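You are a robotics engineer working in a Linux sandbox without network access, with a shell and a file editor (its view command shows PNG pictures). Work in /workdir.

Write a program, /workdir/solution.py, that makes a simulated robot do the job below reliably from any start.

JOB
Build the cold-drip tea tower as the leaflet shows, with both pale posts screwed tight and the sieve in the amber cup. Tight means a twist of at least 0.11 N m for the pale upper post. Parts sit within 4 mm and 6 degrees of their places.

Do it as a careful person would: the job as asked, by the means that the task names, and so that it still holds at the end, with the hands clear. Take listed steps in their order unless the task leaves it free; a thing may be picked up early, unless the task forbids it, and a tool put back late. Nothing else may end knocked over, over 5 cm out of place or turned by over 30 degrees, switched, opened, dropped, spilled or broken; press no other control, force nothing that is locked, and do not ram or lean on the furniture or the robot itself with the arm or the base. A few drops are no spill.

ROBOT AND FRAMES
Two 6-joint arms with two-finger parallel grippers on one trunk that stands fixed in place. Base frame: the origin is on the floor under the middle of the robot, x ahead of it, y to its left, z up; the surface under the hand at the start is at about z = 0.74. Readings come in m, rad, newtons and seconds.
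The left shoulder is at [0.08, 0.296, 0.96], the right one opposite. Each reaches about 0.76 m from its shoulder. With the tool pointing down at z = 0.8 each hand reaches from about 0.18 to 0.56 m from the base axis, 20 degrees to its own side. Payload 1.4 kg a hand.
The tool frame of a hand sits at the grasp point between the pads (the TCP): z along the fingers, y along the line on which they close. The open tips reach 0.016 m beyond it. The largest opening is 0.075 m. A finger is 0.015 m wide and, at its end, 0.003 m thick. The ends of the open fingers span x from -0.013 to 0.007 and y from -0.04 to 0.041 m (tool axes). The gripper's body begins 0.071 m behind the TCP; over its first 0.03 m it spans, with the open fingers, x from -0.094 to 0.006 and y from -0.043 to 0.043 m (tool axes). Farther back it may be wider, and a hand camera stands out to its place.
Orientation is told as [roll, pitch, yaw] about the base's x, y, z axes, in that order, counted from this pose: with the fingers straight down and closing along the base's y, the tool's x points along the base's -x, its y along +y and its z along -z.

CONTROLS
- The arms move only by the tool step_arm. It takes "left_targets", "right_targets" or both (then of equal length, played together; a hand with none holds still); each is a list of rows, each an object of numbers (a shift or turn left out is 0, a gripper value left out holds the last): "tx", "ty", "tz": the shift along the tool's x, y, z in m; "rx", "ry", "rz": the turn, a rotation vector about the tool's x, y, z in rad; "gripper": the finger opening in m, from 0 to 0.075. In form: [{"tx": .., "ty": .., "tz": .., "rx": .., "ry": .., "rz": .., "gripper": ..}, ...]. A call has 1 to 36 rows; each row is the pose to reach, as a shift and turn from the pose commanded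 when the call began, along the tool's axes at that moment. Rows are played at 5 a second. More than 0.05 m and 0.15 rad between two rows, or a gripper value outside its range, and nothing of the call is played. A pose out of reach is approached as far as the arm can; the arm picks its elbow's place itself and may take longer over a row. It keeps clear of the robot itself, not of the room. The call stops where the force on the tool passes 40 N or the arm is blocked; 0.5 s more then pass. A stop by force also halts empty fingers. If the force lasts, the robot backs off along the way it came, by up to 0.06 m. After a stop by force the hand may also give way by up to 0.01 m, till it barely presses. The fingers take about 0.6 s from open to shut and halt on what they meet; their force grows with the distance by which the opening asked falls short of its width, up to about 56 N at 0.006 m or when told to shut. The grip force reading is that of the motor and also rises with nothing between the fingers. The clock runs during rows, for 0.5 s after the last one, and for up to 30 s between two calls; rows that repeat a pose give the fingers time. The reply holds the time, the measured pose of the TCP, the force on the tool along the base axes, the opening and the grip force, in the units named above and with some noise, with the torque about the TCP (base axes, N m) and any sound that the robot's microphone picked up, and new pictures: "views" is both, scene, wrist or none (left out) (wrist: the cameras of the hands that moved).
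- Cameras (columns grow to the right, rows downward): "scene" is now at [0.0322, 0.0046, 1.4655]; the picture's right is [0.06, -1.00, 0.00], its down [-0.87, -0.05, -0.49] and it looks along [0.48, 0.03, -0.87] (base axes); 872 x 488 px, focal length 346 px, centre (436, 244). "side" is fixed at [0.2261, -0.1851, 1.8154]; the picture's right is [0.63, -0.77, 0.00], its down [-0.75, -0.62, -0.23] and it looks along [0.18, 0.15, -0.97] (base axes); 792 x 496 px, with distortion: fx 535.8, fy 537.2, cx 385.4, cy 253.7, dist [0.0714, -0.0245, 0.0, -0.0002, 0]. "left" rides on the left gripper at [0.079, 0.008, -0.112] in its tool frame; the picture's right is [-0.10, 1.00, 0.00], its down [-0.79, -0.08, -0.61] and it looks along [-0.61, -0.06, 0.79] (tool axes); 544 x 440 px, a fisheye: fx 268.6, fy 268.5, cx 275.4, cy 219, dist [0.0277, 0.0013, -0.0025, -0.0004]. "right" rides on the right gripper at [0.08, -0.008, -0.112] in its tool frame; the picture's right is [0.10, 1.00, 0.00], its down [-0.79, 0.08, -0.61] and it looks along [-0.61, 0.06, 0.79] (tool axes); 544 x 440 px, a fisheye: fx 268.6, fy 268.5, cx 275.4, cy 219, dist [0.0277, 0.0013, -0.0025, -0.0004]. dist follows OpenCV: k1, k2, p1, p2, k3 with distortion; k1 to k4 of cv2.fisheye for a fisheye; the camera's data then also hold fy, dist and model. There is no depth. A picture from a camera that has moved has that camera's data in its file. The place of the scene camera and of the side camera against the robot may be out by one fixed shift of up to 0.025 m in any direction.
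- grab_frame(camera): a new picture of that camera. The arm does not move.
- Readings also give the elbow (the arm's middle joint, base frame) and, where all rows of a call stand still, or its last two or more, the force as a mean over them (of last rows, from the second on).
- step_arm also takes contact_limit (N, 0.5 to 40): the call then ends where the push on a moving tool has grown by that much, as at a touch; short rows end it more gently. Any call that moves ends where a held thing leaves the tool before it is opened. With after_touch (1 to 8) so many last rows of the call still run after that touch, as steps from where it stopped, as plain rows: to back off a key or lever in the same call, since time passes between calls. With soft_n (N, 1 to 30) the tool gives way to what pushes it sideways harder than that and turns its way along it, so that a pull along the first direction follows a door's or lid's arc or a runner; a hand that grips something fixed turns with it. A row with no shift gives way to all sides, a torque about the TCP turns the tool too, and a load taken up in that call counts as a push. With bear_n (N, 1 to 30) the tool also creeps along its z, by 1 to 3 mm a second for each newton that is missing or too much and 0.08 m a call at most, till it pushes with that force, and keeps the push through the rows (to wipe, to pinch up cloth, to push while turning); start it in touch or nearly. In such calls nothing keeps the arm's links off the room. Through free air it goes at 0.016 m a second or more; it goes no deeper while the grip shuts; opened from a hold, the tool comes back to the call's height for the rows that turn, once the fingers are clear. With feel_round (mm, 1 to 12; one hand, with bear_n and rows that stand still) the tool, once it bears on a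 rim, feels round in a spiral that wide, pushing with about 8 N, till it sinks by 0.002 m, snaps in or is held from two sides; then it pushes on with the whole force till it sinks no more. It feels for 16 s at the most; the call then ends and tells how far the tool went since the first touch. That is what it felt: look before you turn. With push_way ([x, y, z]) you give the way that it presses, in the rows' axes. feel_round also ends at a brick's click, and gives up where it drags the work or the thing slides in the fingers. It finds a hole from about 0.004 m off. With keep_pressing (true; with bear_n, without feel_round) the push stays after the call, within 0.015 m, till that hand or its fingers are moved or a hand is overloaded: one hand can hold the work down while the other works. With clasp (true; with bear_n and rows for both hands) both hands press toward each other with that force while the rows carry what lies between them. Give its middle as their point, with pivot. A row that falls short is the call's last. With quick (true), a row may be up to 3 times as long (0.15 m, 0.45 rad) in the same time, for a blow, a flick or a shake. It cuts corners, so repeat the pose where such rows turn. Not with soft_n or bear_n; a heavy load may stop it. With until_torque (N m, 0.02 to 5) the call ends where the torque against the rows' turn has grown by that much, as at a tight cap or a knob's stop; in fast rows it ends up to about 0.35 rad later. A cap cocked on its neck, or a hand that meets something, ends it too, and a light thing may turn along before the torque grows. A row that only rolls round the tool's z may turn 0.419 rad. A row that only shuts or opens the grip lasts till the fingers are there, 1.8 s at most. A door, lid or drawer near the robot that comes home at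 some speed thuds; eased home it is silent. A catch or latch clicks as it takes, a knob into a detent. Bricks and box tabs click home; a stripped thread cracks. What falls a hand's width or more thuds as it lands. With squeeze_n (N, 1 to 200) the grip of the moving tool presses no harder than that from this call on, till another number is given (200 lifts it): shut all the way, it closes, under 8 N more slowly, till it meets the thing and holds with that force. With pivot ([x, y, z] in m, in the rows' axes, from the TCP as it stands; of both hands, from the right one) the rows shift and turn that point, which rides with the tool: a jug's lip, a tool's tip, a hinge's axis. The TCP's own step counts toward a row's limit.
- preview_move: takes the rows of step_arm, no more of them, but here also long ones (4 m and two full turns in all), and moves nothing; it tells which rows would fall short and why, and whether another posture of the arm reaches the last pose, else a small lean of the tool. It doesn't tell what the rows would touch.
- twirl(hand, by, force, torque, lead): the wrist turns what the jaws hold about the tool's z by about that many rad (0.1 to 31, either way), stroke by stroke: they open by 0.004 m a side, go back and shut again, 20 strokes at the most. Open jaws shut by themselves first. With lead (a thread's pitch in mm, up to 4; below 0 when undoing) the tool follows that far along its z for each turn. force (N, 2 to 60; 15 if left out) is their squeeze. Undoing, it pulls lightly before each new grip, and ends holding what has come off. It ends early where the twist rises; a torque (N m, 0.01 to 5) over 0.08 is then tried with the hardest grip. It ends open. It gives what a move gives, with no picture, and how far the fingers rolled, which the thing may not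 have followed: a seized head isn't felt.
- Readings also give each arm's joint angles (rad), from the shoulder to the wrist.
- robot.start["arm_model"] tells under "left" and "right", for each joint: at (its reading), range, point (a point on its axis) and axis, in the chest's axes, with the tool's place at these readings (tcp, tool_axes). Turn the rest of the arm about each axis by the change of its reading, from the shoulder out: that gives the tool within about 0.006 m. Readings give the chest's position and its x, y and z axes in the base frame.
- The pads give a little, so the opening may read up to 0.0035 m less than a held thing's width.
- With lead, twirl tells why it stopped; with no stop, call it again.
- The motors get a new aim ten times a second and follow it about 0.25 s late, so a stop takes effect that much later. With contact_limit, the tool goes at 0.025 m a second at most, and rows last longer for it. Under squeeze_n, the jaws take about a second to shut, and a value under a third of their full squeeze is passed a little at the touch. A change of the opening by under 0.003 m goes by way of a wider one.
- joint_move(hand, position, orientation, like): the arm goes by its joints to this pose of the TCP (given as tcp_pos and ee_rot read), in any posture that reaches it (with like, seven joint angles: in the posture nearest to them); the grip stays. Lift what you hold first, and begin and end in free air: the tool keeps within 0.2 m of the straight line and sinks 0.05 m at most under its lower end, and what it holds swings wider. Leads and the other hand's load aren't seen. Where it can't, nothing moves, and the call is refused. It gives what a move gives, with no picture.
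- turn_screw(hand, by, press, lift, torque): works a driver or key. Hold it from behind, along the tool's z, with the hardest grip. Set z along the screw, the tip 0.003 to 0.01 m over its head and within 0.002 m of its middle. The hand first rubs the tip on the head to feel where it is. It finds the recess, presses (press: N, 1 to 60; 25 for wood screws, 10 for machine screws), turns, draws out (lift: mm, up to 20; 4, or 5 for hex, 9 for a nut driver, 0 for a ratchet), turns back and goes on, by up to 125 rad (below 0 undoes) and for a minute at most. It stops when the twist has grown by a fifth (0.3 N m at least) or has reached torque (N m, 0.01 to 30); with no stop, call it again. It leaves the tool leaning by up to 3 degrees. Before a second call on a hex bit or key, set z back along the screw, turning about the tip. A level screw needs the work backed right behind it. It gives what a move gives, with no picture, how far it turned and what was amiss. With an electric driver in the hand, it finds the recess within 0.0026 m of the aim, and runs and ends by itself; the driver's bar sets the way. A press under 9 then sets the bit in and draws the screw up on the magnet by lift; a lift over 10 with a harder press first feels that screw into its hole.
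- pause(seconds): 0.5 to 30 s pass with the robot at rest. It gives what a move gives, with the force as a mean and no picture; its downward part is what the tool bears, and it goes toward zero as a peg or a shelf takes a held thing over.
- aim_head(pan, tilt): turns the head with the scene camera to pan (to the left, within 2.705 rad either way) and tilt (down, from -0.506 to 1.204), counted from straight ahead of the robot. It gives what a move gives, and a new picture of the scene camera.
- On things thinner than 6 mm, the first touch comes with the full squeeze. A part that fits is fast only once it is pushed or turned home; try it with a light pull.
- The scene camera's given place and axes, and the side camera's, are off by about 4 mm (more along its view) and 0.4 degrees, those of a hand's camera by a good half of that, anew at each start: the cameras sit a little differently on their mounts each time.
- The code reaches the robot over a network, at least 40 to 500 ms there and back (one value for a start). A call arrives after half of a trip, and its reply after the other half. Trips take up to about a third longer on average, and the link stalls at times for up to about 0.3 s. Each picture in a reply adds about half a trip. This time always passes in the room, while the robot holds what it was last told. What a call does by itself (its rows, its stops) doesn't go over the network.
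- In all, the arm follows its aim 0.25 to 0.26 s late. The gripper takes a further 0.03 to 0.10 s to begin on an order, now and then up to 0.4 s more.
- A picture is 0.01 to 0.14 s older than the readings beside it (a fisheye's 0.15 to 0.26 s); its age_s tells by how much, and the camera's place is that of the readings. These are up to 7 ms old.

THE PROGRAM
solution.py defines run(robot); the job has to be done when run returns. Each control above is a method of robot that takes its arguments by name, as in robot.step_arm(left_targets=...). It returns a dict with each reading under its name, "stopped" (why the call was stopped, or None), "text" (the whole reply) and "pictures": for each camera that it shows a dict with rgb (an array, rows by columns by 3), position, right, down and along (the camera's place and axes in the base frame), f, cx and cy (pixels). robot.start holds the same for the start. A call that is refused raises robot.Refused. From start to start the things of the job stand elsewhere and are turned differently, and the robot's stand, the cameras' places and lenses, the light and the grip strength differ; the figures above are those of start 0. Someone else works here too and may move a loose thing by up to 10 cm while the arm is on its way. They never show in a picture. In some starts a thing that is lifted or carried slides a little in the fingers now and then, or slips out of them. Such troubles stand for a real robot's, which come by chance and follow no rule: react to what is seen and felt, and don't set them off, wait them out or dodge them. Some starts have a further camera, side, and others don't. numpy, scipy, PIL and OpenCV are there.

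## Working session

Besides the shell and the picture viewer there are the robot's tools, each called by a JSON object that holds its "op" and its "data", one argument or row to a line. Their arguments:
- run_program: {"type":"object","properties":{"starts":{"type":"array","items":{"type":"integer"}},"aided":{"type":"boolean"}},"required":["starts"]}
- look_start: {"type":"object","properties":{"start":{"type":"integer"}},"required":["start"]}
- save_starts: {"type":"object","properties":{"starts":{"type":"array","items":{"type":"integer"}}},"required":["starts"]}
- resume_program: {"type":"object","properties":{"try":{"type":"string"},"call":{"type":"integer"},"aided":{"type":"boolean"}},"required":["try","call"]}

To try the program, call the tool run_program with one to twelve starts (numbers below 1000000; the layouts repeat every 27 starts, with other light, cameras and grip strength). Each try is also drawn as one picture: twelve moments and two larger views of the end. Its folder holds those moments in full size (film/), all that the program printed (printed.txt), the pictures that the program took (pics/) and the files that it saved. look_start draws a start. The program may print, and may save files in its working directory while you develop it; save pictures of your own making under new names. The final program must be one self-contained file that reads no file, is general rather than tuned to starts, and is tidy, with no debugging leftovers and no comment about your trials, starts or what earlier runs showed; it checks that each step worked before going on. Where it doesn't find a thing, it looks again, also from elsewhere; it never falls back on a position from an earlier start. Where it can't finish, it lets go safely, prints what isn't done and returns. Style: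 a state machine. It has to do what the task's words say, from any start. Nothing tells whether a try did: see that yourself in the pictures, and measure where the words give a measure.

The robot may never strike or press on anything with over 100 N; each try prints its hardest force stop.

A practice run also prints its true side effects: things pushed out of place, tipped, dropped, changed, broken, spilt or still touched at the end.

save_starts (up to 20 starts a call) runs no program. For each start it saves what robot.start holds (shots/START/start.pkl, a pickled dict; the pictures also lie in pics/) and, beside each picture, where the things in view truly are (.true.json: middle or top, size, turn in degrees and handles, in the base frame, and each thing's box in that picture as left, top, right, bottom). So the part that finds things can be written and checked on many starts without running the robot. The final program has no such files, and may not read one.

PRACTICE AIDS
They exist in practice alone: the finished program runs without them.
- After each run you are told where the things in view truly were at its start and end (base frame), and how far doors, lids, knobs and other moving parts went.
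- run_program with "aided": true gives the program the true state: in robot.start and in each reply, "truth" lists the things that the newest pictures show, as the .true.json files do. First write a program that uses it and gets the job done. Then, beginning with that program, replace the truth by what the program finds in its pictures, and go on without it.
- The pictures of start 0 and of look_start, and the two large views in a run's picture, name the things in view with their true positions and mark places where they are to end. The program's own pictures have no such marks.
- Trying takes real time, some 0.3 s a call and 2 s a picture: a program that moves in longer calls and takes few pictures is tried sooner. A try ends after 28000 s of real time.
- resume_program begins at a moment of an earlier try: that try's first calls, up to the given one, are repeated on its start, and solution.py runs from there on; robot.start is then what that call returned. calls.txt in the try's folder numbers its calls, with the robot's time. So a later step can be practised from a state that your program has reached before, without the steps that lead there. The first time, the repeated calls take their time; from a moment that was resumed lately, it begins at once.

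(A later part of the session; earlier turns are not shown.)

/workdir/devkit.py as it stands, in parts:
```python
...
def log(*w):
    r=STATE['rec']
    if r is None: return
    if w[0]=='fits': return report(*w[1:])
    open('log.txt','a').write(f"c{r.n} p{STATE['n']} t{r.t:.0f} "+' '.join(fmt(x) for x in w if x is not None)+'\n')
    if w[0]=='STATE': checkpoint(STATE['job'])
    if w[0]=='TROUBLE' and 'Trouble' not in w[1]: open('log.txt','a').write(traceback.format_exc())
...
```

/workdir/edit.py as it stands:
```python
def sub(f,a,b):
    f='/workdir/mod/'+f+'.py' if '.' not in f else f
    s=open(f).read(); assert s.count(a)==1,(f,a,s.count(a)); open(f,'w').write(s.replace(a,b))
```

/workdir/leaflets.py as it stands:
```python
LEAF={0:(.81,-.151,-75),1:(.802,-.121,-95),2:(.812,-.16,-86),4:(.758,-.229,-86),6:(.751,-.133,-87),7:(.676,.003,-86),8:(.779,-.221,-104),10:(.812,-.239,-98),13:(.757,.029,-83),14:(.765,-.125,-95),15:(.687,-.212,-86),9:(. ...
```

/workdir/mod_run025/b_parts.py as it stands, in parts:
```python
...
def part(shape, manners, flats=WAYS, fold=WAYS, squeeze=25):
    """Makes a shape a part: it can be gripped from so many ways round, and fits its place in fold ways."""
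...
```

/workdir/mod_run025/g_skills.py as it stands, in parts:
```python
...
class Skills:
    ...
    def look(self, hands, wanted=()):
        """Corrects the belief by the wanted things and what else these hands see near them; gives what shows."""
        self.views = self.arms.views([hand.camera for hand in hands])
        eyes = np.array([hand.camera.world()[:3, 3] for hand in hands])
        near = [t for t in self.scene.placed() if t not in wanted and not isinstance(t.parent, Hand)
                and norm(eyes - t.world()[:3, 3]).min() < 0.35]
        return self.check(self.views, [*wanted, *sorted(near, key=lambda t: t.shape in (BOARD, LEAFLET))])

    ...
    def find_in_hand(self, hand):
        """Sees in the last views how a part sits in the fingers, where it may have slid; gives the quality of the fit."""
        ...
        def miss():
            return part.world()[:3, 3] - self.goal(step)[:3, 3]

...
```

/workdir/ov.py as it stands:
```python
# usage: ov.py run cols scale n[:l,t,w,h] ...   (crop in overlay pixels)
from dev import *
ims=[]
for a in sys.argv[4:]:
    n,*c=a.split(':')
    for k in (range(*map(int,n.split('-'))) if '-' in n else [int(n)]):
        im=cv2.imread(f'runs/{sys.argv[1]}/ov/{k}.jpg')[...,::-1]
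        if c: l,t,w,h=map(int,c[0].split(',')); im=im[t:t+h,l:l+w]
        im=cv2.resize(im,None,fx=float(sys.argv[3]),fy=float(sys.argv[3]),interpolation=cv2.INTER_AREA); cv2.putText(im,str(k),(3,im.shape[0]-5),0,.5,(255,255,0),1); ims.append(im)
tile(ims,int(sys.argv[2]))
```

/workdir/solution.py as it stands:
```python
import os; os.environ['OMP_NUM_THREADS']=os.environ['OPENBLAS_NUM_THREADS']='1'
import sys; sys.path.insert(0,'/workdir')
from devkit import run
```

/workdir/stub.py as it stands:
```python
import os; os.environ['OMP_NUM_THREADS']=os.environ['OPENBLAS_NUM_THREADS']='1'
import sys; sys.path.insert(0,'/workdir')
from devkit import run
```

```bash
cd /workdir; cat mod/h_states.py devkit.py
```

```text
from g_skills import *

# ---------------------------------------------------------------- the state machine

State = enum.Enum("State", "START SURVEY CHOOSE TAKE DELIVER SET_ASIDE INSPECT SCREW RECOVER GIVE_UP FINISH DONE")
PATIENCE = 14
ROOMY = -2.5
# Until the leaflet is found, the hands keep out of the far side of the table.
UNSEEN = Shape("unseen", opaque=False).solid(740, 1010, half=(150, 400), at=(730, -150))


class Job(Skills):
    """Each state is the method of the same name, which gives the next state."""

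    def __init__(self, robot):
        super().__init__(robot)
        self.todo, self.failures, self.eyes = list(STEPS), 0, []
        self.plan = self.stopover = self.trouble = None

    def run(self):
        state = State.START
        while state is not State.DONE:
            log("STATE", state.name, self.todo and self.todo[0].name)
            try:
                state = getattr(self, state.name.lower())()
            except (Trouble, ValueError) as trouble:
                self.trouble, self.failures = trouble, self.failures + 1
                log("TROUBLE", repr(trouble))
                state = State.RECOVER if self.failures < PATIENCE else State.GIVE_UP

    def holder(self):
        return next((hand for hand in self.hands if hand.held), None)

    def start(self):
        """Calibrates the hands' cameras and takes up the lookout."""
        scene = self.scene
        for hand in self.hands:
            scene.find_mount(hand, View(self.arms.robot.start["pictures"][hand.side], hand.camera))
        for shape in (*LARGE, RACK, STAND, *SMALL):
            self.doubt(scene.add(shape.name, shape))
        self.built["plinth"] = scene.things[0]
        scene.add("unseen", UNSEEN).put(np.eye(4), spread(0, 0, 0, 0))
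        picture = self.arms.call("aim_head", pan=0.08, tilt=1.0)["pictures"]["scene"]
        scene.head.put(picture_pose(picture), spread(14, 14, 0.5, 0.5))
        for hand in self.hands:
            self.park(hand)
        return State.SURVEY

    def survey(self):
        """Looks for the doubted things, from further and nearer viewpoints as long as some are left."""
        scene, visited = self.scene, []
        lately = {thing: thing.world() for thing in self.doubted if thing.known()}
        while self.doubted:
            self.search()
            if any(t.shape is LEAFLET for t in scene.placed()):
                scene.things = [t for t in scene.things if t.shape is not UNSEEN]
            if len(visited) > 14 or not self.look_further(visited):
                break
        for thing, T in lately.items():
            if not thing.known():
                thing.put(T, spread(4, 2, 1, 4))
        self.doubted.clear()
        if not self.built["plinth"].known():
            self.doubt(self.built["plinth"])
            self.failures += PATIENCE // 2
            raise Trouble("the plinth is not to be found")
        return State.DELIVER if self.holder() else State.CHOOSE

    def choose(self):
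        """Picks the part, the hand and the grasp for the next step, by way of a stopover if need be."""
        if not self.todo:
            return State.FINISH
        step, scene = self.todo[0], self.scene
        if step.name in self.built:
            return State.SCREW
        self.glance()
        scene.slack = min(0.2 * self.failures, 0.7)
        goal, rise = self.goal(step), step.entry + 0.02
        parts = [t for t in self.loose() if t.shape is step.shape]
        if not parts:
            for thing in scene.things:
                if not thing.known():
                    self.doubt(thing)
            self.failures += PATIENCE // 3
            raise Trouble(f"the {step.name} is not to be found")
        for part in parts:
            if norm(middle(part.shape, part.world()) - middle(part.shape, goal)) < 0.03:
                parts = [part]
                if self.sits(part, step):
                    return self.accept(part, step)
        options = [take_option(scene, hand, part, part.world(), 0.03 * self.failures) for part in parts for hand in self.hands]
        self.plan, self.stopover = max((transfer(scene, o, goal, rise) for o in options), key=lambda plan: plan.rating), None
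        rating = self.plan.rating
        if rating < ROOMY:
            option = max(options, key=lambda option: option.ratings.max())
            for T in free_places(scene, self.built["plinth"], option.part, 24):
                plan = transfer(scene, option, T, 0.02)
                if plan.rating > rating + 1 and (total := plan.rating + onward(scene, plan.part, T, goal, rise)) > rating:
                    self.plan, self.stopover, rating = plan, T, total
        log("plan", self.plan.hand.side, rating, lean(self.plan.grasp @ pose(DOWN, np.zeros(3))) / DEG, self.plan.width, self.stopover is not None)
        if not np.isfinite(rating):
            for part in parts:
                self.doubt(part)
            raise Trouble(f"no grasp brings the {step.name} to its place")
        return State.TAKE

    def take(self):
        self.pick_up(self.plan)
        return State.DELIVER

    def deliver(self):
        """Puts the held part in its place in the tower, if it is held so that it can go there."""
        hand, step = self.holder(), self.todo[0]
        rating, _ = delivery(self.scene, hand, self.goal(step), step.entry + 0.02)
        if self.stopover is not None or not np.isfinite(rating) or self.failures % 4 == 3:
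            return State.SET_ASIDE
        self.eyes = self.place(hand, step)
        self.release(hand)
        return State.INSPECT

    def set_aside(self):
        """Puts the held part down where it can be taken in a better way."""
        hand, step, plinth = self.holder(), self.todo[0], self.built["plinth"]
        part, places = hand.held, [self.stopover] if self.stopover is not None else []
        self.stopover = None
        if not places or not np.isfinite(delivery(self.scene, hand, places[0], 0.02)[0]):
            rated = [(delivery(self.scene, hand, T, 0.02)[0], T) for T in free_places(self.scene, plinth, part, 100)]
            rated = [(rating + max(onward(self.scene, part, T, self.goal(step), step.entry + 0.02), -9), T)
                     for rating, T in sorted(rated, key=lambda pair: -pair[0])[:12]]
            places = [T for rating, T in sorted(rated, key=lambda pair: -pair[0]) if np.isfinite(rating)]
        if not places:
            raise Trouble(f"there is no place to put down the {part.name}")
        self.eyes = self.place(hand, Step("stopover", part.shape, ("plinth",), inv(plinth.world()) @ places[0], 0.0))
        self.release(hand)
        return State.INSPECT

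    def inspect(self):
        """Sees where the part has come to rest."""
        part, step = self.plan.part, self.todo[0]
        shown = self.look(self.eyes, [part])
        log("inspect", part in shown, between(self.goal(step), part.world()))
        if part not in shown:
            self.doubt(part)
            raise Trouble(f"the {part.name} does not show where it was put")
        return self.accept(part, step) if self.sits(part, step) else State.CHOOSE

    def sits(self, part, step):
        """Whether a part is in a step's place; a pale post may also be screwed down some way."""
        miss = inv(self.goal(step)) @ part.world()
        turned = abs(wrap(heading(miss), 2 * np.pi / part.shape.fold)) if part.shape.fold < WAYS else 0
        lowest = -8 * MM if part.shape is PALE_POST else -2.6 * MM
        return norm(miss[:2, 3]) < 3.2 * MM and lowest < miss[2, 3] < 2.6 * MM and max(lean(miss), turned) < 4 * DEG

    def accept(self, part, step):
        self.built[step.name] = part.attach(self.built["plinth"])
        return State.SCREW if step.shape is PALE_POST else self.advance()

    def advance(self):
        print(f"done: {self.todo.pop(0).name}")
        self.failures = 0
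        return State.CHOOSE

    def screw(self):
        step = self.todo[0]
        self.tighten(self.built[step.name], self.built[step.on[0]])
        return self.advance()

    def recover(self):
        """Waits for things to come to rest, notes a part that has left the fingers and gets the hands free."""
        print(f"trouble: {self.trouble}")
        self.arms.call("pause", seconds=2.0)
        if self.todo and self.built.get(self.todo[0].name) in self.doubted:
            del self.built[self.todo[0].name]
        for hand in self.hands:
            if hand.held and hand.gap < EMPTY:
                part, hand.held, self.stopover = hand.held, None, None
                self.doubt(part, self.goal(self.todo[0]))
                part.base = part.parent = None
            self.withdraw(hand)
        if hand := self.holder():
            self.look([hand])
            self.find_in_hand(hand)
        return State.SURVEY

    def give_up(self):
        """Puts down what is held and takes the hands away."""
        print(f"not done: {', '.join(step.name for step in self.todo) or 'clearing the hands'} ({self.trouble})")
        for action in (self.recover, lambda: self.holder() and self.set_aside(), self.finish):
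            with contextlib.suppress(Trouble, ValueError):
                action()
        return State.DONE

    def finish(self):
        for hand in self.hands:
            self.stow(hand)
        return State.DONE


def run(robot):
    Job(robot).run()
# logging, overlays and checkpoints for development runs
from devrun import *
import h_states,b_parts,b_shapes,d_vision,io,traceback,resource
from h_states import *
SH={id(v):k for m in (b_shapes,b_parts,h_states) for k,v in vars(m).items() if isinstance(v,Shape)}
class Lite:
    """robot proxy: counts calls, notes true moves"""
    def __init__(s,robot): s.robot=robot; s.start=robot.start; s.Refused=robot.Refused; s.n=0; s.t=0; s.seen={}; s.truth=[]; s.note(robot.start)
    def note(s,r):
        s.t=r.get('time_s',s.t); T=r.get('truth') or []
        job=STATE.get('job')
        for t in (T.get('things',[]) if isinstance(T,dict) else T):
            c=np.array(t['centre']); old=s.seen.setdefault(t['name'],[]); s.truth.append((s.n,t['name'],c,t.get('tilt'),t.get('yaw')))
            d=min([norm(c-o) for o in old],default=1)
            if d>.004:
                old.append(c); twins=2 if t['name'] in('dark lower post','pale upper post','wooden yoke') else 1
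                inhand=job and any(h.gap<.066 and norm(h.world()[:3,3]-c)<.11 for h in job.hands)
                tower=job and job.built['plinth'].known() and KIND.get(t['name']) is not PLINTH and norm((job.built['plinth'].world()[:3,3]-c)[:2])<.075 and c[2]>.78
                if len(old)>twins and not inhand and not tower: log('TRUTH',t['name'],c,'off',d*1e3,'tilt',t.get('tilt'),'yaw',t.get('yaw'))
    def __getattr__(s,name):
        def f(**kw):
            s.n+=1; r=getattr(s.robot,name)(**kw); s.note(r)
            if r.get('stopped') or r.get('sound') : log('stop',name,r.get('stopped'),r.get('sound'))
            for k in r:
                if k not in KEYS: KEYS.add(k); s.n>12 and log('KEY',k,r[k])
            return r
        return f
KEYS=set(); BACKTURN=(56,)
class P(pickle.Pickler):
    def persistent_id(s,o): return SH.get(id(o)) if isinstance(o,Shape) else ('robot' if isinstance(o,Lite) else None)
def checkpoint(job):
    r,v=job.arms.reply,job.views; job.arms.reply={k:x for k,x in r.items() if k not in('pictures','truth')}; job.views=[]
    os.makedirs('ck',exist_ok=True); P(open(f"ck/{STATE['rec'].n}.pkl",'wb')).dump(job); job.arms.reply,job.views=r,v
def restore(path,rec):
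    class U(pickle.Unpickler):
        def persistent_load(s,k): return rec if k=='robot' else getattr(h_states,k)
    return U(open('/workdir/runs/'+path,'rb')).load()
STATE=dict(rec=None,n=0,fits={})
def fmt(w):
    if isinstance(w,np.ndarray) and w.shape==(6,): return '[%s mm %s deg]'%(' '.join('%.1f'%x for x in w[:3]/MM),' '.join('%.1f'%x for x in w[3:]/DEG))
    if isinstance(w,np.ndarray) and w.shape==(3,): return '[%.3f %.3f %.3f]'%tuple(w)
    if isinstance(w,(float,np.floating)): return '%.3g'%w
    if isinstance(w,(list,tuple)): return '('+' '.join(map(fmt,w))+')'
    return str(w)[:130]
def log(*w):
    r=STATE['rec']
    if r is None: return
    if w[0]=='fits': return report(*w[1:])
    open('log.txt','a').write(f"c{r.n} p{STATE['n']} t{r.t:.0f} "+' '.join(fmt(x) for x in w if x is not None)+'\n')
    if w[0]=='STATE': checkpoint(STATE['job'])
    if w[0]=='TROUBLE' and 'Trouble' not in w[1]: open('log.txt','a').write(traceback.format_exc())
def draw(views,fits):
    os.makedirs('ov',exist_ok=True)
    for v in views:
        F=[(t,f) for (t,w),f in fits.items() if w is v]; STATE['n']+=1
        im=overlay(v,[f for _,f in F],2,label=f"p{STATE['n']} {v.camera.name} "+' '.join(f'{t.name[:5]}{f.quality:.2f}' for t,f in F[::-1]))
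        cv2.imwrite(f"ov/{STATE['n']}.jpg",im[...,::-1],[1,85])
_observe,_search=Scene.observe,Skills.search
def observe(self,views,things,covers=None):
    fits=_observe(self,views,things,covers); who=sys._getframe(1).f_code.co_name
    if who=='judge' and len(views)==3: STATE['views']=views
    return fits
def report(views,fits):
    if not hasattr(views[0],'rgb'): return
    draw(views,fits); low=[(t.name,v.camera.name[0],f.quality,f.share) for (t,v),f in fits.items() if f.quality<t.shape.good_fit-.06 and f.share>.5 and t.shape.marks]
    if low: log('low',*low)
def search(self):
    STATE['views']=None; _search(self); V=STATE['views']
    if V:
        b=self.scene.belief; keep=b.mean,b.cov; draw(V,_observe(self.scene,V,self.scene.placed())); b.mean,b.cov=keep
    log('doubted',[t.name for t in self.doubted],'cpu',time.process_time())
def instrument(robot):
    rec=Lite(robot); STATE['rec']=rec; Scene.observe=observe; Skills.search=search
    for m in list(sys.modules.values()):
        if getattr(m,'__file__','') and '/mod' in (m.__file__ or '') and hasattr(m,'Trouble' if 0 else 'log') and hasattr(m,'TABLE'): m.log=log
    return rec
def backturn(self,post,dark):
    _tighten(self,post,dark); arms=self.arms
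    for limit in (.12,.17,.23,.3):
        rating,hand,grasp,angle=stroke_plan(self.scene,post); gap=opening(.021); axis=upright(post.world()); A=45*DEG
        sweep=axis@turn(2,-np.linspace(A,0,16))@grasp
        self.go(hand,[sweep[0]@shift(z=-BACK_OFF),*sweep[::3]],gap); self.look([hand],[dark,post]); y0=between(dark.world(),post.world())
        sweep=shift(*(post.world()-axis)[:3,3])@sweep; arms.line(hand,sweep[0])
        stopped=arms.follow(hand,hand.joints(sweep[1:]),0,True,until_torque=limit,squeeze_n=25)
        log('BACK',limit,lean(grasp@pose(DOWN,np.zeros(3)))/DEG,'turned',heading(hand.world()@inv(sweep[0]))/DEG,arms.reply[hand.side+'_ft_torque'][2],stopped and stopped[:60])
        arms.grip(hand,gap); arms.line(hand,hand.world()@shift(z=-BACK_OFF)); post.loosen(spread(.5,.5,.5,8)); self.look([hand],[dark,post]); log('BACK yaw',y0,between(dark.world(),post.world()))
        if not stopped: break
    _tighten(self,post,dark)
_tighten=Skills.tighten
def run(robot):
    if start_no() in BACKTURN: Skills.tighten=backturn
    job=STATE['job']=Job(instrument(robot)); job.run(); pickle.dump(STATE['rec'].truth,open('truth.pkl','wb')); log('END cpu',time.process_time(),'rss',resource.getrusage(0).ru_maxrss>>10)
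```

```bash
cd /workdir; cat > build.py <<'EOF'
# concatenates mod/*.py into one tidy file: python3 build.py [out]
import ast,sys,re
MODS='a_geometry b_shapes b_parts c_belief d_vision d_search e_plan f_motion g_skills h_states'.split()
HEAD='''"""Builds the cold-drip tea tower with both arms.

The program knows the shapes of the parts. It finds them in the pictures by colour and outline, and keeps one joint
estimate of all things, cameras and arm errors, which every new picture corrects. One hand carries a part while the
other watches from the side. The state machine is the class Job at the end of the file.
"""
'''
def strip(src):
    tree=ast.parse(src); lines=src.split('\n'); drop=set()
    for n in ast.walk(tree):
        dev=(isinstance(n,ast.ImportFrom) and n.module in MODS or isinstance(n,ast.FunctionDef) and n.name=='log'
             or isinstance(n,ast.Expr) and isinstance(n.value,ast.Call) and getattr(n.value.func,'id','')=='log')
        if dev: drop|=set(range(n.lineno-1,n.end_lineno))
    return '\n'.join(l for i,l in enumerate(lines) if i not in drop and not l.endswith('# dev')).strip('\n')
text=HEAD+'\n\n\n'.join(strip(open(f'mod/{m}.py').read()) for m in MODS)+'\n'
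text=re.sub(r'\n{4,}','\n\n\n',text)
tree=ast.parse(text)
# names that are stored but never loaded
for f in ast.walk(tree):
    if isinstance(f,ast.FunctionDef):
        st={n.id for n in ast.walk(f) if isinstance(n,ast.Name) and isinstance(n.ctx,ast.Store)}|{a.arg for a in f.args.args}
        ld={n.id for n in ast.walk(f) if isinstance(n,ast.Name) and isinstance(n.ctx,ast.Load)}
        if st-ld-{'_','self'}: print('unused in',f.name,st-ld-{'_','self'})
words=re.findall(r'\w+',text)
for n in ast.walk(tree):
    names=[n.name] if isinstance(n,(ast.FunctionDef,ast.ClassDef)) else [n.attr] if isinstance(n,ast.Attribute) and isinstance(n.ctx,ast.Store) else [n.id] if isinstance(n,ast.Name) and isinstance(n.ctx,ast.Store) and n.id.isupper() else []
    for w in names:
        if words.count(w)<2: print('used once:',w)
print('long lines',[i+1 for i,l in enumerate(text.split('\n')) if len(l)>120],'lines',text.count('\n'))
open(sys.argv[1] if len(sys.argv)>1 else 'built.py','w').write(text)
EOF
python3 - <<'EOF'
from edit import sub
sub('g_skills','''        aim, stalls, trail = miss()[2], 0, []
''','''        aim, stalls = miss()[2], 0
        trail = []  # dev
''')
sub('g_skills','''(*miss() / MM, aim / MM))
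''','''(*miss() / MM, aim / MM))  # dev
''')
sub('g_skills','''            shown = self.look(eyes, supports + [part])
            log("seated", [t in shown for t in supports + [part]], between''','''            self.look(eyes, supports + [part])
            log("seated", between''')
sub('g_skills','''        quality = self.find_in_hand(hand)
        log("held", hand.gap, quality, between''','''        self.find_in_hand(hand)
        log("held", hand.gap, between''')
sub('g_skills','''where it may have slid; gives the quality of the fit."""''','''where it may have slid."""''')
sub('g_skills','''        quality, part.base, belief.mean, belief.cov = max(options, key=lambda option: option[0])
        return quality
''','''        _, part.base, belief.mean, belief.cov = max(options, key=lambda option: option[0])
''')
EOF
python3 build.py; python3 -c "
import time; t=time.process_time(); import built; print(time.process_time()-t)"; cat devrun.py | head -60; cat fake.py
```

```text
used once: survey
used once: choose
used once: deliver
used once: inspect
used once: screw
used once: give_up
long lines [508, 584, 1158, 1169, 1213, 1356, 1359, 1462, 1751, 1857, 1901, 1944, 1976, 2073, 2074, 2080] lines 2180
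0.788973931
# development run support (aided start, recording)
from dev import *
from f_motion import *
import glob,os
cv2.setNumThreads(1)
KIND={'tower plinth':PLINTH,'post board':BOARD,'glassware board':BOARD,'dark lower post':DARK_POST,'pale upper post':PALE_POST,'wooden yoke':YOKE,'glass beaker':BEAKER,'amber brewing cup':CUP,'steel sieve':SIEVE,'blue water flask':FLASK,'wooden flask lid':LID,'tower leaflet':LEAFLET}
def true_pose(t):
    if t['tilt']>20 and 'flask' in t['name'] and 'lid' not in t['name']: return shift(*t['centre'])@turn(2,FLASK_POSES.get(tuple(t['centre']),t['yaw'])*DEG)@turn(1,t['tilt']*DEG)@shift(z=-.0365)
    return shift(*t['centre'][:2],t['foot_top_z'][0])@turn(2,t['yaw']*DEG)
FLASK_POSES={(.575,-.144,.771):61}
def layout(k):
    tr={}
    for f in glob.glob(f'/workdir/shots/{k%27}/pics/*.true.json'):
        for t in json.load(open(f))['things']: tr[t['name'],tuple(t['centre'])]=t
    return list(tr.values())
def aided_scene(start,k,loose=1.0):
    sc=Scene(start); L=layout(k)
    if not any('leaflet' in t['name'] for t in L):
        b=[t for t in L if t['name']=='glassware board'][0]; L.append(dict(name='tower leaflet',centre=[b['centre'][0]+.31,b['centre'][1]+.07,0],foot_top_z=[.74],yaw=-90,tilt=0))
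    for t in sorted(L,key=lambda t:list(KIND).index(t['name'])):
        s=KIND[t['name']]
        b=sc.add(s.name,s).put(true_pose(t),spread(.5,.2,.05,.5) if s is PLINTH else spread(loose,.3,.1,loose))
        if s is BOARD:
            c=RACK if 'post' in t['name'] else STAND; sc.add(c.name,c).put(b.world(),spread(0,0,0,0),b)
    return sc
def named(sc,*names): return [t for n in names for t in sc.placed() if t.name==n]
class Rec:
    """robot proxy that records replies and pictures"""
    def __init__(s,robot): s.robot=robot; s.start=robot.start; s.Refused=robot.Refused; s.log=[]; s.shots=[]; s.r=robot.start; s.tag=''
    def __getattr__(s,name):
        def f(**kw):
            r=getattr(s.robot,name)(**kw); lite={k:v for k,v in r.items() if k not in('pictures','truth','text')}
            if name=='grab_frame': s.shots.append(dict(cam=kw['camera'],tag=s.tag,pic=r['pictures'][kw['camera']],r=s.r,n=len(s.log),truth=r.get('truth')))
            else: s.r=lite
            s.log.append((name,kw,lite)); return r
        return f
    def save(s): pickle.dump(dict(shots=s.shots,log=s.log,start=s.start),open('data.pkl','wb'))
def start_no(): return int(os.getcwd().split('start')[-1])
# kinematic stand-in for the robot with perfect perception, to catch errors and test the planner offline
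import os; os.environ['OMP_NUM_THREADS']=os.environ['OPENBLAS_NUM_THREADS']='1'
from devkit import *
import devkit,g_skills
from leaflets import LEAF
class Fake:
    class Refused(Exception): pass
    def __init__(s,k):
        s.start=pickle.load(open(f'/workdir/shots/{k}/start.pkl','rb')); s.start.pop('truth',0); s.r={a:b for a,b in s.start.items()}; s.T={h:pose(Rotation.from_euler('xyz',s.r[h+'_ee_rot']).as_matrix()@DOWN,s.r[h+'_tcp_pos']) for h in SIDE}; s.turned=0
    def step_arm(s,**kw):
        stopped=None
        for h in SIDE:
            prev=np.eye(4)
            for row in kw.get(h+'_targets',[]):
                D=twist(np.array([row[k] for k in ROW_KEYS])); d=between(prev,D); prev=D; s.r['time_s']+=.2
                assert norm(d[:3])<.05 and norm(d[3:])<.15,d
                if 'gripper' in row: s.r[h+'_finger_gap']=row['gripper'] or (.021 if 'until_torque' in kw else STATE['job'].plan.width)
                if 'until_torque' in kw:
                    s.turned+=norm(d[3:])
                    if s.turned>3.4*2*np.pi: stopped='torque'; break
            s.T[h]=s.T[h]@prev; s.r[h+'_tcp_pos']=s.T[h][:3,3]; s.r[h+'_ee_rot']=Rotation.from_matrix(s.T[h][:3,:3]@DOWN).as_euler('xyz')
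        if 'contact_limit' in kw: s.turned=0
        s.r['time_s']+=.8
        return dict(s.r,stopped=stopped)
    def pause(s,**kw): s.r['time_s']+=.8; return dict(s.r)
    joint_move=aim_head=pause
    def grab_frame(s,camera): return dict(pictures={camera:s.start['pictures'][camera]})
class V:
    def __init__(s,p,c): s.camera=c
WRIST={8:[(.1,1,-1.7),(2.7,.9,-5)],10:[(1.8,0,.9),(2.9,.5,3.2)],15:[(1.5,1.9,.9),(-3.1,-2.4,-2.6)],20:[(1.7,2.9,-1.2),(5,.4,-2.6)],23:[(-4.4,1.9,-2.2),(-4.9,.8,.4)],26:[(3.4,.3,-.7),(1.1,1.2,.5)],
 0:[(1,-1,1.7),(1.6,1.9,2)],1:[(1,-.5,-1.7),(2.9,-.4,-1.3)],7:[(4,-.4,4.5),(.9,-2.7,1.9)],13:[(1.8,0,2.1),(-.3,-.9,.9)],14:[(0,3.9,-1.1),(-4.7,1.4,-.4)],18:[(-2.6,.9,1.2),(-4.2,1.5,5.3)]}
def main(k,change=None):
    os.makedirs(f'/workdir/tmp/f_start{k}',exist_ok=True); os.chdir(f'/workdir/tmp/f_start{k}'); open('log.txt','w'); t0=time.process_time()
    f=Fake(k%27); rec=instrument(f); devkit.checkpoint=lambda j:0
    for m in (g_skills,h_states,sys.modules['f_motion']): m.View=V
    Scene.observe=lambda self,views,things,covers=None:{(t,v):Fit(0,0,0,.8,0,1,0,0) for t in things for v in views}
    def search(self):
        if not self.built['plinth'].known():
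            ref=aided_scene(f.start,k); P=[(t.shape,t.world()) for t in ref.things]
            for t in self.doubted:
                i=[s is t.shape for s,_ in P].index(True); t.put(P.pop(i)[1],spread(1,1,1,1))
                if t.shape is LEAFLET and k%27 in LEAF: t.put(shift(*LEAF[k%27][:2],.74)@turn(2,LEAF[k%27][2]*DEG),spread(1,.1,.1,.5))
            self.scene.wall=max([.66]+[t.world()[1,3]+.15 for t in self.loose()])
            if change: change(self)
        self.doubted.clear()
    Skills.search=search
    job=STATE['job']=Job(rec); out=io.StringIO(); b=job.scene.belief
    for i,h in enumerate(job.hands):
        o=np.r_[0,0,0,WRIST[k%27][i]]*DEG if k in WRIST else np.random.default_rng(2*k+i).normal(size=6).clip(-1.8,1.8)*Hand.OFFSET*[0,0,0,1,1,1]*(k>26)
        b.mean[h.offset]=o; b.mean[h.stand]=b.cov[h.stand,h.offset]@np.linalg.solve(b.cov[h.offset,h.offset],o)
    with contextlib.redirect_stdout(out): job.run()
    L=open('log.txt').read().split('\n')
    print(k,'left',len(job.todo),'t%.0f cpu%.0f'%(f.r['time_s'],time.process_time()-t0),' '.join('%s%s%s'%(w[4][0],w[5][:4],'*'*(w[-1]=='True')) for w in map(str.split,L) if w[3:4]==['plan']),[' '.join(w[4:8]) for w in map(str.split,L) if w[3:4]==['screw']],[l[l.index('TROUBLE')+16:][:60] for l in L if 'TROUBLE' in l][:4],flush=True)
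if __name__=='__main__':
    for k in sys.argv[1:]: main(int(k))
```

```bash
cd /workdir; cp stub.py solution.py; python3 fake.py 11
```

```text
11 left 0 t835 cpu20 r-0.4 l-0.4 l-0.4 r-0.9 l-0.5 l-0.4 l-0.6 r-0.4 l-2.3 r-0.4 r-0.6 ['right 0.75 135 60', 'left 0.502 90 60'] []
```

{"op": "run_program", "data": {
  "starts": [119,147,178,206,235,264]
}}

```text
start 119: the program ran to its end; ended at 1299 s after 733 calls; force stops 0; side effects: none; picture: runs/026_start119/film.png
truly, at the start (base frame, m): tower plinth middle [0.468, -0.022, 0.755], turned -83.0 degrees; dark lower post middle [0.507, 0.331, 0.811], turned -97.0 degrees; dark lower post middle [0.5, 0.272, 0.811], turned -97.0 degrees; wooden yoke middle [0.625, -0.058, 0.746], turned 68.0 degrees; wooden yoke middle [0.721, 0.168, 0.746], turned 47.0 degrees; glass beaker middle [0.311, -0.262, 0.769], turned 158.0 degrees; amber brewing cup middle [0.325, -0.138, 0.77], turned 107.0 degrees; steel sieve middle [0.552, -0.483, 0.765], turned -179.0 degrees; blue water flask middle [0.469, -0.215, 0.784], turned -53.0 degrees; wooden flask lid middle [0.636, -0.25, 0.754], turned 2.0 degrees; pale upper post middle [0.491, 0.202, 0.795], turned 83.0 degrees; pale upper post middle [0.483, 0.143, 0.795], turned 83.0 degrees; glassware board middle [0.466, -0.308, 0.75], turned -90.0 degrees; post board middle [0.431, 0.245, 0.753], turned -97.0 degrees
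truly, at the end (base frame, m): tower plinth middle [0.468, -0.022, 0.755], turned -83.0 degrees; dark lower post middle [0.46, 0.039, 0.81], turned -174.0 degrees; dark lower post middle [0.476, -0.084, 0.81], turned -174.0 degrees; wooden yoke middle [0.467, -0.023, 0.852], turned 97.0 degrees; wooden yoke middle [0.469, -0.023, 0.942], turned 97.0 degrees; glass beaker middle [0.468, -0.022, 0.795], turned -174.0 degrees; amber brewing cup middle [0.468, -0.022, 0.866], turned -171.0 degrees; steel sieve middle [0.469, -0.022, 0.887], turned -134.0 degrees; blue water flask middle [0.469, -0.022, 0.961], turned -77.0 degrees; wooden flask lid middle [0.469, -0.023, 1.005], turned 13.0 degrees; pale upper post middle [0.476, -0.084, 0.905], turned 69.0 degrees; pale upper post middle [0.46, 0.039, 0.905], turned 80.0 degrees; glassware board middle [0.466, -0.308, 0.75], turned -90.0 degrees; post board middle [0.431, 0.245, 0.753], turned -97.0 degrees
trouble: not where it was: beaker
done: beaker
done: first dark post
done: second dark post
done: lower yoke
done: first pale post
done: second pale post
done: amber cup
done: sieve
done: upper yoke
done: blue flask
trouble: the lid is not between the fingers
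done: lid

start 147: the program ran to its end; ended at 1427 s after 710 calls; force stops 0; side effects: none; picture: runs/026_start147/film.png
truly, at the start (base frame, m): tower plinth middle [0.474, 0.085, 0.755], turned -152.0 degrees; dark lower post middle [0.481, 0.477, 0.811], turned -90.0 degrees; dark lower post middle [0.481, 0.417, 0.811], turned -90.0 degrees; wooden yoke middle [0.281, 0.405, 0.746], turned -101.0 degrees; wooden yoke middle [0.399, 0.415, 0.754], turned -113.0 degrees; glass beaker middle [0.484, -0.092, 0.777], turned -172.0 degrees; amber brewing cup middle [0.587, -0.146, 0.77], turned 176.0 degrees; steel sieve middle [0.59, -0.284, 0.765], turned 146.0 degrees; blue water flask middle [0.434, -0.277, 0.784], turned -4.0 degrees; wooden flask lid middle [0.348, -0.187, 0.762], turned 14.0 degrees; pale upper post middle [0.481, 0.347, 0.795], turned 90.0 degrees; pale upper post middle [0.481, 0.287, 0.795], turned 90.0 degrees; glassware board middle [0.416, -0.158, 0.75], turned -90.0 degrees; post board middle [0.416, 0.382, 0.753], turned -90.0 degrees; tower leaflet middle [0.755, -0.13, 0.873], turned -88.0 degrees
truly, at the end (base frame, m): tower plinth middle [0.474, 0.085, 0.755], turned -152.0 degrees; dark lower post middle [0.419, 0.056, 0.81], turned -153.0 degrees; dark lower post middle [0.528, 0.115, 0.81], turned -154.0 degrees; wooden yoke middle [0.474, 0.086, 0.942], turned -152.0 degrees; wooden yoke middle [0.473, 0.085, 0.852], turned -152.0 degrees; glass beaker middle [0.473, 0.085, 0.795], turned -136.0 degrees; amber brewing cup middle [0.473, 0.085, 0.866], turned 110.0 degrees; steel sieve middle [0.474, 0.086, 0.887], turned -169.0 degrees; blue water flask middle [0.474, 0.086, 0.961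], turned -11.0 degrees; wooden flask lid middle [0.474, 0.087, 1.005], turned 42.0 degrees; pale upper post middle [0.528, 0.115, 0.905], turned 11.0 degrees; pale upper post middle [0.419, 0.056, 0.905], turned 41.0 degrees; post board middle [0.416, 0.382, 0.753], turned -90.0 degrees; glassware board middle [0.416, -0.158, 0.75], turned -90.0 degrees
done: beaker
done: first dark post
done: second dark post
done: lower yoke
done: first pale post
done: second pale post
trouble: not where it was: amber cup
done: amber cup
done: sieve
done: upper yoke
done: blue flask
done: lid

start 178: the program ran to its end; ended at 1270 s after 664 calls; force stops 0; side effects: none; picture: runs/026_start178/film.png
truly, at the start (base frame, m): tower plinth middle [0.36, 0.017, 0.755], turned -59.0 degrees; dark lower post middle [0.431, 0.377, 0.811], turned -90.0 degrees; dark lower post middle [0.431, 0.317, 0.811], turned -90.0 degrees; wooden yoke middle [0.304, 0.247, 0.754], turned -90.0 degrees; wooden yoke middle [0.459, 0.556, 0.746], turned 5.0 degrees; glass beaker middle [0.33, -0.421, 0.769], turned 65.0 degrees; amber brewing cup middle [0.511, -0.289, 0.77], turned -97.0 degrees; steel sieve middle [0.222, -0.123, 0.765], turned -19.0 degrees; blue water flask middle [0.453, -0.187, 0.784], turned -156.0 degrees; wooden flask lid middle [0.342, -0.29, 0.762], turned -5.0 degrees; pale upper post middle [0.431, 0.247, 0.795], turned 90.0 degrees; pale upper post middle [0.431, 0.187, 0.795], turned 90.0 degrees; glassware board middle [0.366, -0.258, 0.75], turned -90.0 degrees; post board middle [0.366, 0.282, 0.753], turned -90.0 degrees; tower leaflet middle [0.686, -0.193, 0.873], turned -95.0 degrees
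truly, at the end (base frame, m): tower plinth middle [0.36, 0.017, 0.755], turned -59.0 degrees; dark lower post middle [0.328, 0.07, 0.81], turned 119.0 degrees; dark lower post middle [0.392, -0.035, 0.81], turned -151.0 degrees; wooden yoke middle [0.36, 0.018, 0.942], turned -59.0 degrees; wooden yoke middle [0.359, 0.017, 0.852], turned -59.0 degrees; glass beaker middle [0.36, 0.017, 0.795], turned 70.0 degrees; amber brewing cup middle [0.36, 0.017, 0.866], turned -104.0 degrees; steel sieve middle [0.36, 0.017, 0.887], turned -103.0 degrees; blue water flask middle [0.36, 0.018, 0.961], turned -171.0 degrees; wooden flask lid middle [0.36, 0.018, 1.005], turned -30.0 degrees; pale upper post middle [0.392, -0.035, 0.905], turned 76.0 degrees; pale upper post middle [0.328, 0.07, 0.905], turned 72.0 degrees; post board middle [0.366, 0.282, 0.753], turned -90.0 degrees; glassware board middle [0.366, -0.258, 0.75], turned -90.0 degrees
done: beaker
done: first dark post
done: second dark post
done: lower yoke
done: first pale post
done: second pale post
done: amber cup
done: sieve
trouble: not where it was: yoke
done: upper yoke
done: blue flask
done: lid

start 206: the program ran to its end; ended at 1120 s after 644 calls; force stops 0; side effects: none; picture: runs/026_start206/film.png
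truly, at the start (base frame, m): tower plinth middle [0.438, -0.006, 0.755], turned -83.0 degrees; dark lower post middle [0.45, 0.373, 0.811], turned -93.0 degrees; dark lower post middle [0.447, 0.313, 0.811], turned -93.0 degrees; wooden yoke middle [0.267, 0.017, 0.746], turned 139.0 degrees; wooden yoke middle [0.382, 0.317, 0.754], turned -93.0 degrees; glass beaker middle [0.583, -0.057, 0.769], turned 52.0 degrees; amber brewing cup middle [0.275, -0.136, 0.77], turned -54.0 degrees; steel sieve middle [0.571, -0.212, 0.765], turned 54.0 degrees; blue water flask middle [0.463, -0.176, 0.784], turned 137.0 degrees; wooden flask lid middle [0.472, -0.431, 0.754], turned 150.0 degrees; pale upper post middle [0.443, 0.243, 0.795], turned 87.0 degrees; pale upper post middle [0.44, 0.183, 0.795], turned 87.0 degrees; glassware board middle [0.416, -0.258, 0.75], turned -90.0 degrees; post board middle [0.38, 0.282, 0.753], turned -93.0 degrees
truly, at the end (base frame, m): tower plinth middle [0.438, -0.006, 0.755], turned -83.0 degrees; dark lower post middle [0.445, -0.067, 0.81], turned -84.0 degrees; dark lower post middle [0.43, 0.056, 0.81], turned -85.0 degrees; wooden yoke middle [0.438, -0.005, 0.942], turned 97.0 degrees; wooden yoke middle [0.437, -0.006, 0.852], turned -83.0 degrees; glass beaker middle [0.437, -0.005, 0.795], turned 104.0 degrees; amber brewing cup middle [0.437, -0.006, 0.866], turned 58.0 degrees; steel sieve middle [0.438, -0.005, 0.887], turned 41.0 degrees; blue water flask middle [0.438, -0.005, 0.961], turned 116.0 degrees; wooden flask lid middle [0.438, -0.005, 1.005], turned 157.0 degrees; pale upper post middle [0.43, 0.056, 0.905], turned 81.0 degrees; pale upper post middle [0.445, -0.067, 0.905], turned -8.0 degrees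; post board middle [0.38, 0.282, 0.753], turned -93.0 degrees; glassware board middle [0.416, -0.258, 0.75], turned -90.0 degrees
done: beaker
done: first dark post
done: second dark post
done: lower yoke
done: first pale post
done: second pale post
done: amber cup
done: sieve
done: upper yoke
done: blue flask
done: lid

start 235: the program ran to its end; ended at 1359 s after 649 calls; force stops 0; side effects: none; picture: runs/026_start235/film.png
truly, at the start (base frame, m): tower plinth middle [0.563, 0.171, 0.755], turned -66.0 degrees; dark lower post middle [0.581, 0.527, 0.811], turned -90.0 degrees; dark lower post middle [0.581, 0.467, 0.811], turned -90.0 degrees; wooden yoke middle [0.371, 0.267, 0.746], turned 112.0 degrees; wooden yoke middle [0.516, 0.467, 0.754], turned -90.0 degrees; glass beaker middle [0.399, 0.072, 0.769], turned -167.0 degrees; amber brewing cup middle [0.438, -0.104, 0.778], turned -107.0 degrees; steel sieve middle [0.65, -0.045, 0.765], turned -64.0 degrees; blue water flask middle [0.338, -0.17, 0.776], turned 120.0 degrees; wooden flask lid middle [0.461, -0.206, 0.762], turned 73.0 degrees; pale upper post middle [0.581, 0.397, 0.795], turned 90.0 degrees; pale upper post middle [0.581, 0.337, 0.795], turned 90.0 degrees; glassware board middle [0.482, -0.12, 0.75], turned -95.0 degrees; post board middle [0.516, 0.432, 0.753], turned -90.0 degrees
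truly, at the end (base frame, m): tower plinth middle [0.563, 0.171, 0.755], turned -66.0 degrees; dark lower post middle [0.538, 0.228, 0.81], turned -67.0 degrees; dark lower post middle [0.589, 0.114, 0.81], turned -157.0 degrees; wooden yoke middle [0.563, 0.17, 0.852], turned 114.0 degrees; wooden yoke middle [0.564, 0.171, 0.942], turned -66.0 degrees; glass beaker middle [0.564, 0.172, 0.795], turned -101.0 degrees; amber brewing cup middle [0.563, 0.17, 0.866], turned -42.0 degrees; steel sieve middle [0.562, 0.17, 0.887], turned -95.0 degrees; blue water flask middle [0.563, 0.172, 0.961], turned 168.0 degrees; wooden flask lid middle [0.563, 0.172, 1.005], turned 85.0 degrees; pale upper post middle [0.538, 0.228, 0.905], turned 69.0 degrees; pale upper post middle [0.589, 0.114, 0.905], turned 56.0 degrees; post board middle [0.516, 0.432, 0.753], turned -90.0 degrees
done: beaker
done: first dark post
done: second dark post
done: lower yoke
done: first pale post
done: second pale post
done: amber cup
done: sieve
done: upper yoke
done: blue flask
done: lid

start 264: the program ran to its end; ended at 1410 s after 682 calls; force stops 0; side effects: none; picture: runs/026_start264/film.png
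truly, at the start (base frame, m): tower plinth middle [0.41, 0.069, 0.755], turned 100.0 degrees; dark lower post middle [0.367, 0.437, 0.811], turned -82.0 degrees; dark lower post middle [0.375, 0.377, 0.811], turned -82.0 degrees; wooden yoke middle [0.617, 0.421, 0.746], turned -90.0 degrees; wooden yoke middle [0.31, 0.369, 0.754], turned -82.0 degrees; glass beaker middle [0.23, 0.036, 0.769], turned 89.0 degrees; amber brewing cup middle [0.205, -0.042, 0.77], turned -110.0 degrees; steel sieve middle [0.35, -0.132, 0.773], turned 115.0 degrees; blue water flask middle [0.517, -0.249, 0.776], turned -38.0 degrees; wooden flask lid middle [0.204, -0.22, 0.754], turned 112.0 degrees; pale upper post middle [0.384, 0.308, 0.795], turned 98.0 degrees; pale upper post middle [0.392, 0.248, 0.795], turned 98.0 degrees; post board middle [0.315, 0.334, 0.753], turned -82.0 degrees; glassware board middle [0.366, -0.208, 0.75], turned -90.0 degrees
truly, at the end (base frame, m): tower plinth middle [0.41, 0.069, 0.755], turned 100.0 degrees; dark lower post middle [0.421, 0.008, 0.81], turned -82.0 degrees; dark lower post middle [0.4, 0.13, 0.81], turned -82.0 degrees; wooden yoke middle [0.411, 0.07, 0.942], turned -80.0 degrees; wooden yoke middle [0.41, 0.069, 0.852], turned -80.0 degrees; glass beaker middle [0.41, 0.07, 0.795], turned 117.0 degrees; amber brewing cup middle [0.409, 0.069, 0.866], turned 30.0 degrees; steel sieve middle [0.41, 0.069, 0.887], turned -180.0 degrees; blue water flask middle [0.411, 0.071, 0.961], turned 27.0 degrees; wooden flask lid middle [0.412, 0.071, 1.005], turned -141.0 degrees; pale upper post middle [0.4, 0.13, 0.905], turned 9.0 degrees; pale upper post middle [0.421, 0.008, 0.905], turned -3.0 degrees; post board middle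 [0.315, 0.334, 0.753], turned -82.0 degrees; glassware board middle [0.366, -0.208, 0.75], turned -90.0 degrees
done: beaker
done: first dark post
done: second dark post
done: lower yoke
done: first pale post
done: second pale post
done: amber cup
done: sieve
done: upper yoke
done: blue flask
done: lid
```

```bash
cd /workdir; for s in 119 147 178; do echo "== $s"; grep -n -B6 -A9 TROUBLE runs/026_start$s/log.txt | cut -c1-200; done
```

```text
== 119
24-c17 p9 t69 STATE CHOOSE beaker
25-c19 p10 t85 plan right -0.481 30 0.054 False
26-c19 p10 t85 STATE TAKE beaker
27-c24 p12 t92 approach 0.06 True [-36.2 -3.8 -121.7 mm 0.9 0.4 -0.9 deg]
28-c27 p12 t96 again beaker -0.353
29-c27 p13 t96 low (beaker r 0.0971 1)
30:c27 p13 t96 TROUBLE Trouble('not where it was: beaker')
31-c27 p13 t96 STATE RECOVER beaker
32-c28 p13 t99 STATE SURVEY beaker
33-c32 p13 t100 find beaker 0.527 True ([0.324 -0.209 0.769] 0.15)
34-c32 p16 t100 doubted () cpu 143
35-c32 p16 t100 STATE CHOOSE beaker
36-c34 p17 t118 plan left -0.389 45 0.054 False
37-c34 p17 t118 STATE TAKE beaker
38-c40 p19 t132 approach 0.06 True [-45.5 3.8 -97.0 mm -1.9 0.9 1.1 deg]
39-c43 p20 t136 approach 0.03 True [-0.2 1.5 -62.0 mm 0.1 0.0 0.2 deg]
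--
283-c666 p183 t1192 STATE TAKE lid
284-c671 p185 t1198 approach 0.06 True [-66.1 2.0 -129.3 mm -0.7 -0.5 0.2 deg]
285-c674 p186 t1202 approach 0.03 True [1.2 1.9 -60.4 mm 0.7 -0.1 0.4 deg]
286-c677 p187 t1205 approach 0.008 True [-2.1 1.4 -29.6 mm 0.0 -0.7 -0.2 deg]
287-c680 p187 t1210 stop step_arm stopped in row 1 (right hand): the held thing left the tool; the commanded pose is now the measured one
288-c680 p187 t1210 KEY stopped in row 1 (right hand) the held thing left the tool; the commanded pose is now the measured one
289:c680 p187 t1210 TROUBLE Trouble('the lid is not between the fingers')
290-c680 p187 t1210 STATE RECOVER lid
291-c684 p187 t1217 STATE SURVEY lid
292-c688 p187 t1218 find lid 0.568 True ([0.623 -0.249 0.754] 0.102)
293-c688 p190 t1218 doubted () cpu 305
294-c688 p190 t1218 STATE CHOOSE lid
295-c690 p191 t1234 plan right -0.694 45 0.0185 False
296-c690 p191 t1234 STATE TAKE lid
297-c695 p193 t1240 approach 0.06 True [-63.0 1.5 -125.0 mm 0.2 -0.3 -0.3 deg]
298-c698 p194 t1244 approach 0.03 True [-4.0 -0.3 -61.7 mm -0.1 -0.2 -0.2 deg]
== 147
196-c458 p108 t981 STATE CHOOSE amber cup
197-c460 p109 t984 plan left -1.26 57 0.053 False
198-c460 p109 t984 STATE TAKE amber cup
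199-c465 p111 t993 approach 0.06 True [-77.5 1.1 -110.9 mm -0.1 0.2 0.4 deg]
200-c468 p111 t998 again amber cup -0.327
201-c468 p112 t998 low (amber cup l 0.173 1)
202:c468 p112 t998 TROUBLE Trouble('not where it was: amber cup')
203-c468 p112 t998 STATE RECOVER amber cup
204-c469 p112 t1002 STATE SURVEY amber cup
205-c473 p112 t1003 find amber cup 0.687 True ([0.587 -0.056 0.770] 0.0801)
206-c473 p115 t1003 doubted () cpu 171
207-c473 p115 t1003 STATE CHOOSE amber cup
208-c475 p116 t1018 plan left -0.879 52 0.053 False
209-c475 p116 t1018 STATE TAKE amber cup
210-c480 p118 t1026 approach 0.06 True [-60.0 -0.5 -105.9 mm 0.3 -0.1 -0.2 deg]
211-c483 p119 t1031 approach 0.03 True [-1.9 0.2 -60.3 mm 0.0 -0.2 -0.3 deg]
== 178
202-c508 p131 t1021 plan left -1.13 30 0.0287 False
203-c508 p131 t1021 STATE TAKE upper yoke
204-c513 p133 t1030 approach 0.06 True [-45.9 -0.0 -133.4 mm 0.1 -1.0 0.1 deg]
205-c516 p134 t1034 approach 0.03 True [-0.1 0.6 -59.8 mm -0.2 -0.3 0.3 deg]
206-c519 p134 t1038 again yoke -0.354
207-c519 p135 t1038 low (yoke l 0.0963 0.638)
208:c519 p135 t1038 TROUBLE Trouble('not where it was: yoke')
209-c519 p135 t1038 STATE RECOVER upper yoke
210-c522 p135 t1043 STATE SURVEY upper yoke
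211-c526 p135 t1045 find yoke 0.859 True ([0.365 0.275 0.753] 0.0277)
212-c526 p138 t1045 doubted () cpu 219
213-c526 p138 t1045 STATE CHOOSE upper yoke
214-c528 p139 t1058 plan left -0.587 30 0.0595 False
215-c528 p139 t1058 STATE TAKE upper yoke
216-c533 p141 t1065 approach 0.06 True [-44.4 -0.1 -135.5 mm -0.2 -0.1 0.3 deg]
217-c536 p142 t1070 approach 0.03 True [-0.6 -0.3 -59.1 mm 0.1 0.1 -0.2 deg]
```

```bash
cd /workdir; python3 ov.py 026_start119 3 0.5 185-190; sed -n 278,312p runs/026_start119/log.txt | cut -c1-220; sed -n 675,684p runs/026_start119/calls.txt | cut -c1-260
```

```text
c661 p180 t1188 STATE INSPECT blue flask
c664 p182 t1189 low (sieve r 0.354 0.899)
c664 p182 t1189 inspect True [0.4 -0.5 0.6 mm 0.2 -0.0 -15.2 deg]
c664 p182 t1189 STATE CHOOSE lid
c666 p183 t1192 plan right -0.648 45 0.0185 False
c666 p183 t1192 STATE TAKE lid
c671 p185 t1198 approach 0.06 True [-66.1 2.0 -129.3 mm -0.7 -0.5 0.2 deg]
c674 p186 t1202 approach 0.03 True [1.2 1.9 -60.4 mm 0.7 -0.1 0.4 deg]
c677 p187 t1205 approach 0.008 True [-2.1 1.4 -29.6 mm 0.0 -0.7 -0.2 deg]
c680 p187 t1210 stop step_arm stopped in row 1 (right hand): the held thing left the tool; the commanded pose is now the measured one
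c680 p187 t1210 KEY stopped in row 1 (right hand) the held thing left the tool; the commanded pose is now the measured one
c680 p187 t1210 TROUBLE Trouble('the lid is not between the fingers')
c680 p187 t1210 STATE RECOVER lid
c684 p187 t1217 STATE SURVEY lid
c688 p187 t1218 find lid 0.568 True ([0.623 -0.249 0.754] 0.102)
c688 p190 t1218 doubted () cpu 305
c688 p190 t1218 STATE CHOOSE lid
c690 p191 t1234 plan right -0.694 45 0.0185 False
c690 p191 t1234 STATE TAKE lid
c695 p193 t1240 approach 0.06 True [-63.0 1.5 -125.0 mm 0.2 -0.3 -0.3 deg]
c698 p194 t1244 approach 0.03 True [-4.0 -0.3 -61.7 mm -0.1 -0.2 -0.2 deg]
c701 p195 t1247 approach 0.008 True [0.5 -0.7 -32.9 mm 0.1 0.1 0.1 deg]
c707 p196 t1256 in hand (0.715 0.668)
c707 p196 t1256 held 0.0182 [-2.8 -0.2 -2.7 mm -0.1 -0.8 0.1 deg]
c707 p196 t1256 STATE DELIVER lid
c713 p198 t1270 in hand (0.746 0.706)
c718 p200 t1277 above (True True) [-0.4 -0.1 9.9 mm -0.3 0.4 -0.1 deg]
c723 p200 t1282 feed -0.4,0.4,9.2/7.9 -0.2,0.2,6.2/5.9 -0.3,1.2,4.4/3.9 -0.2,0.1,2.8/2.4 -0.6,-0.2,0.5/-0.4
c726 p202 t1283 seated [-0.0 -0.3 0.3 mm 0.2 0.4 0.3 deg]
c728 p202 t1288 STATE INSPECT lid
c731 p204 t1289 inspect True [-0.6 -0.1 0.1 mm -0.2 -0.0 -75.0 deg]
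c731 p204 t1289 STATE CHOOSE ()
c731 p204 t1289 STATE FINISH ()
c733 p204 t1299 END cpu 316 rss 392
675 1203.7 s step_arm
676 1204.8 s pause
677 1204.8 s grab_frame
678 1206.9 s step_arm
679 1208.0 s step_arm
680 1209.9 s step_arm
681 1212.5 s pause
682 1213.5 s step_arm
683 1214.2 s joint_move
684 1216.6 s step_arm
```

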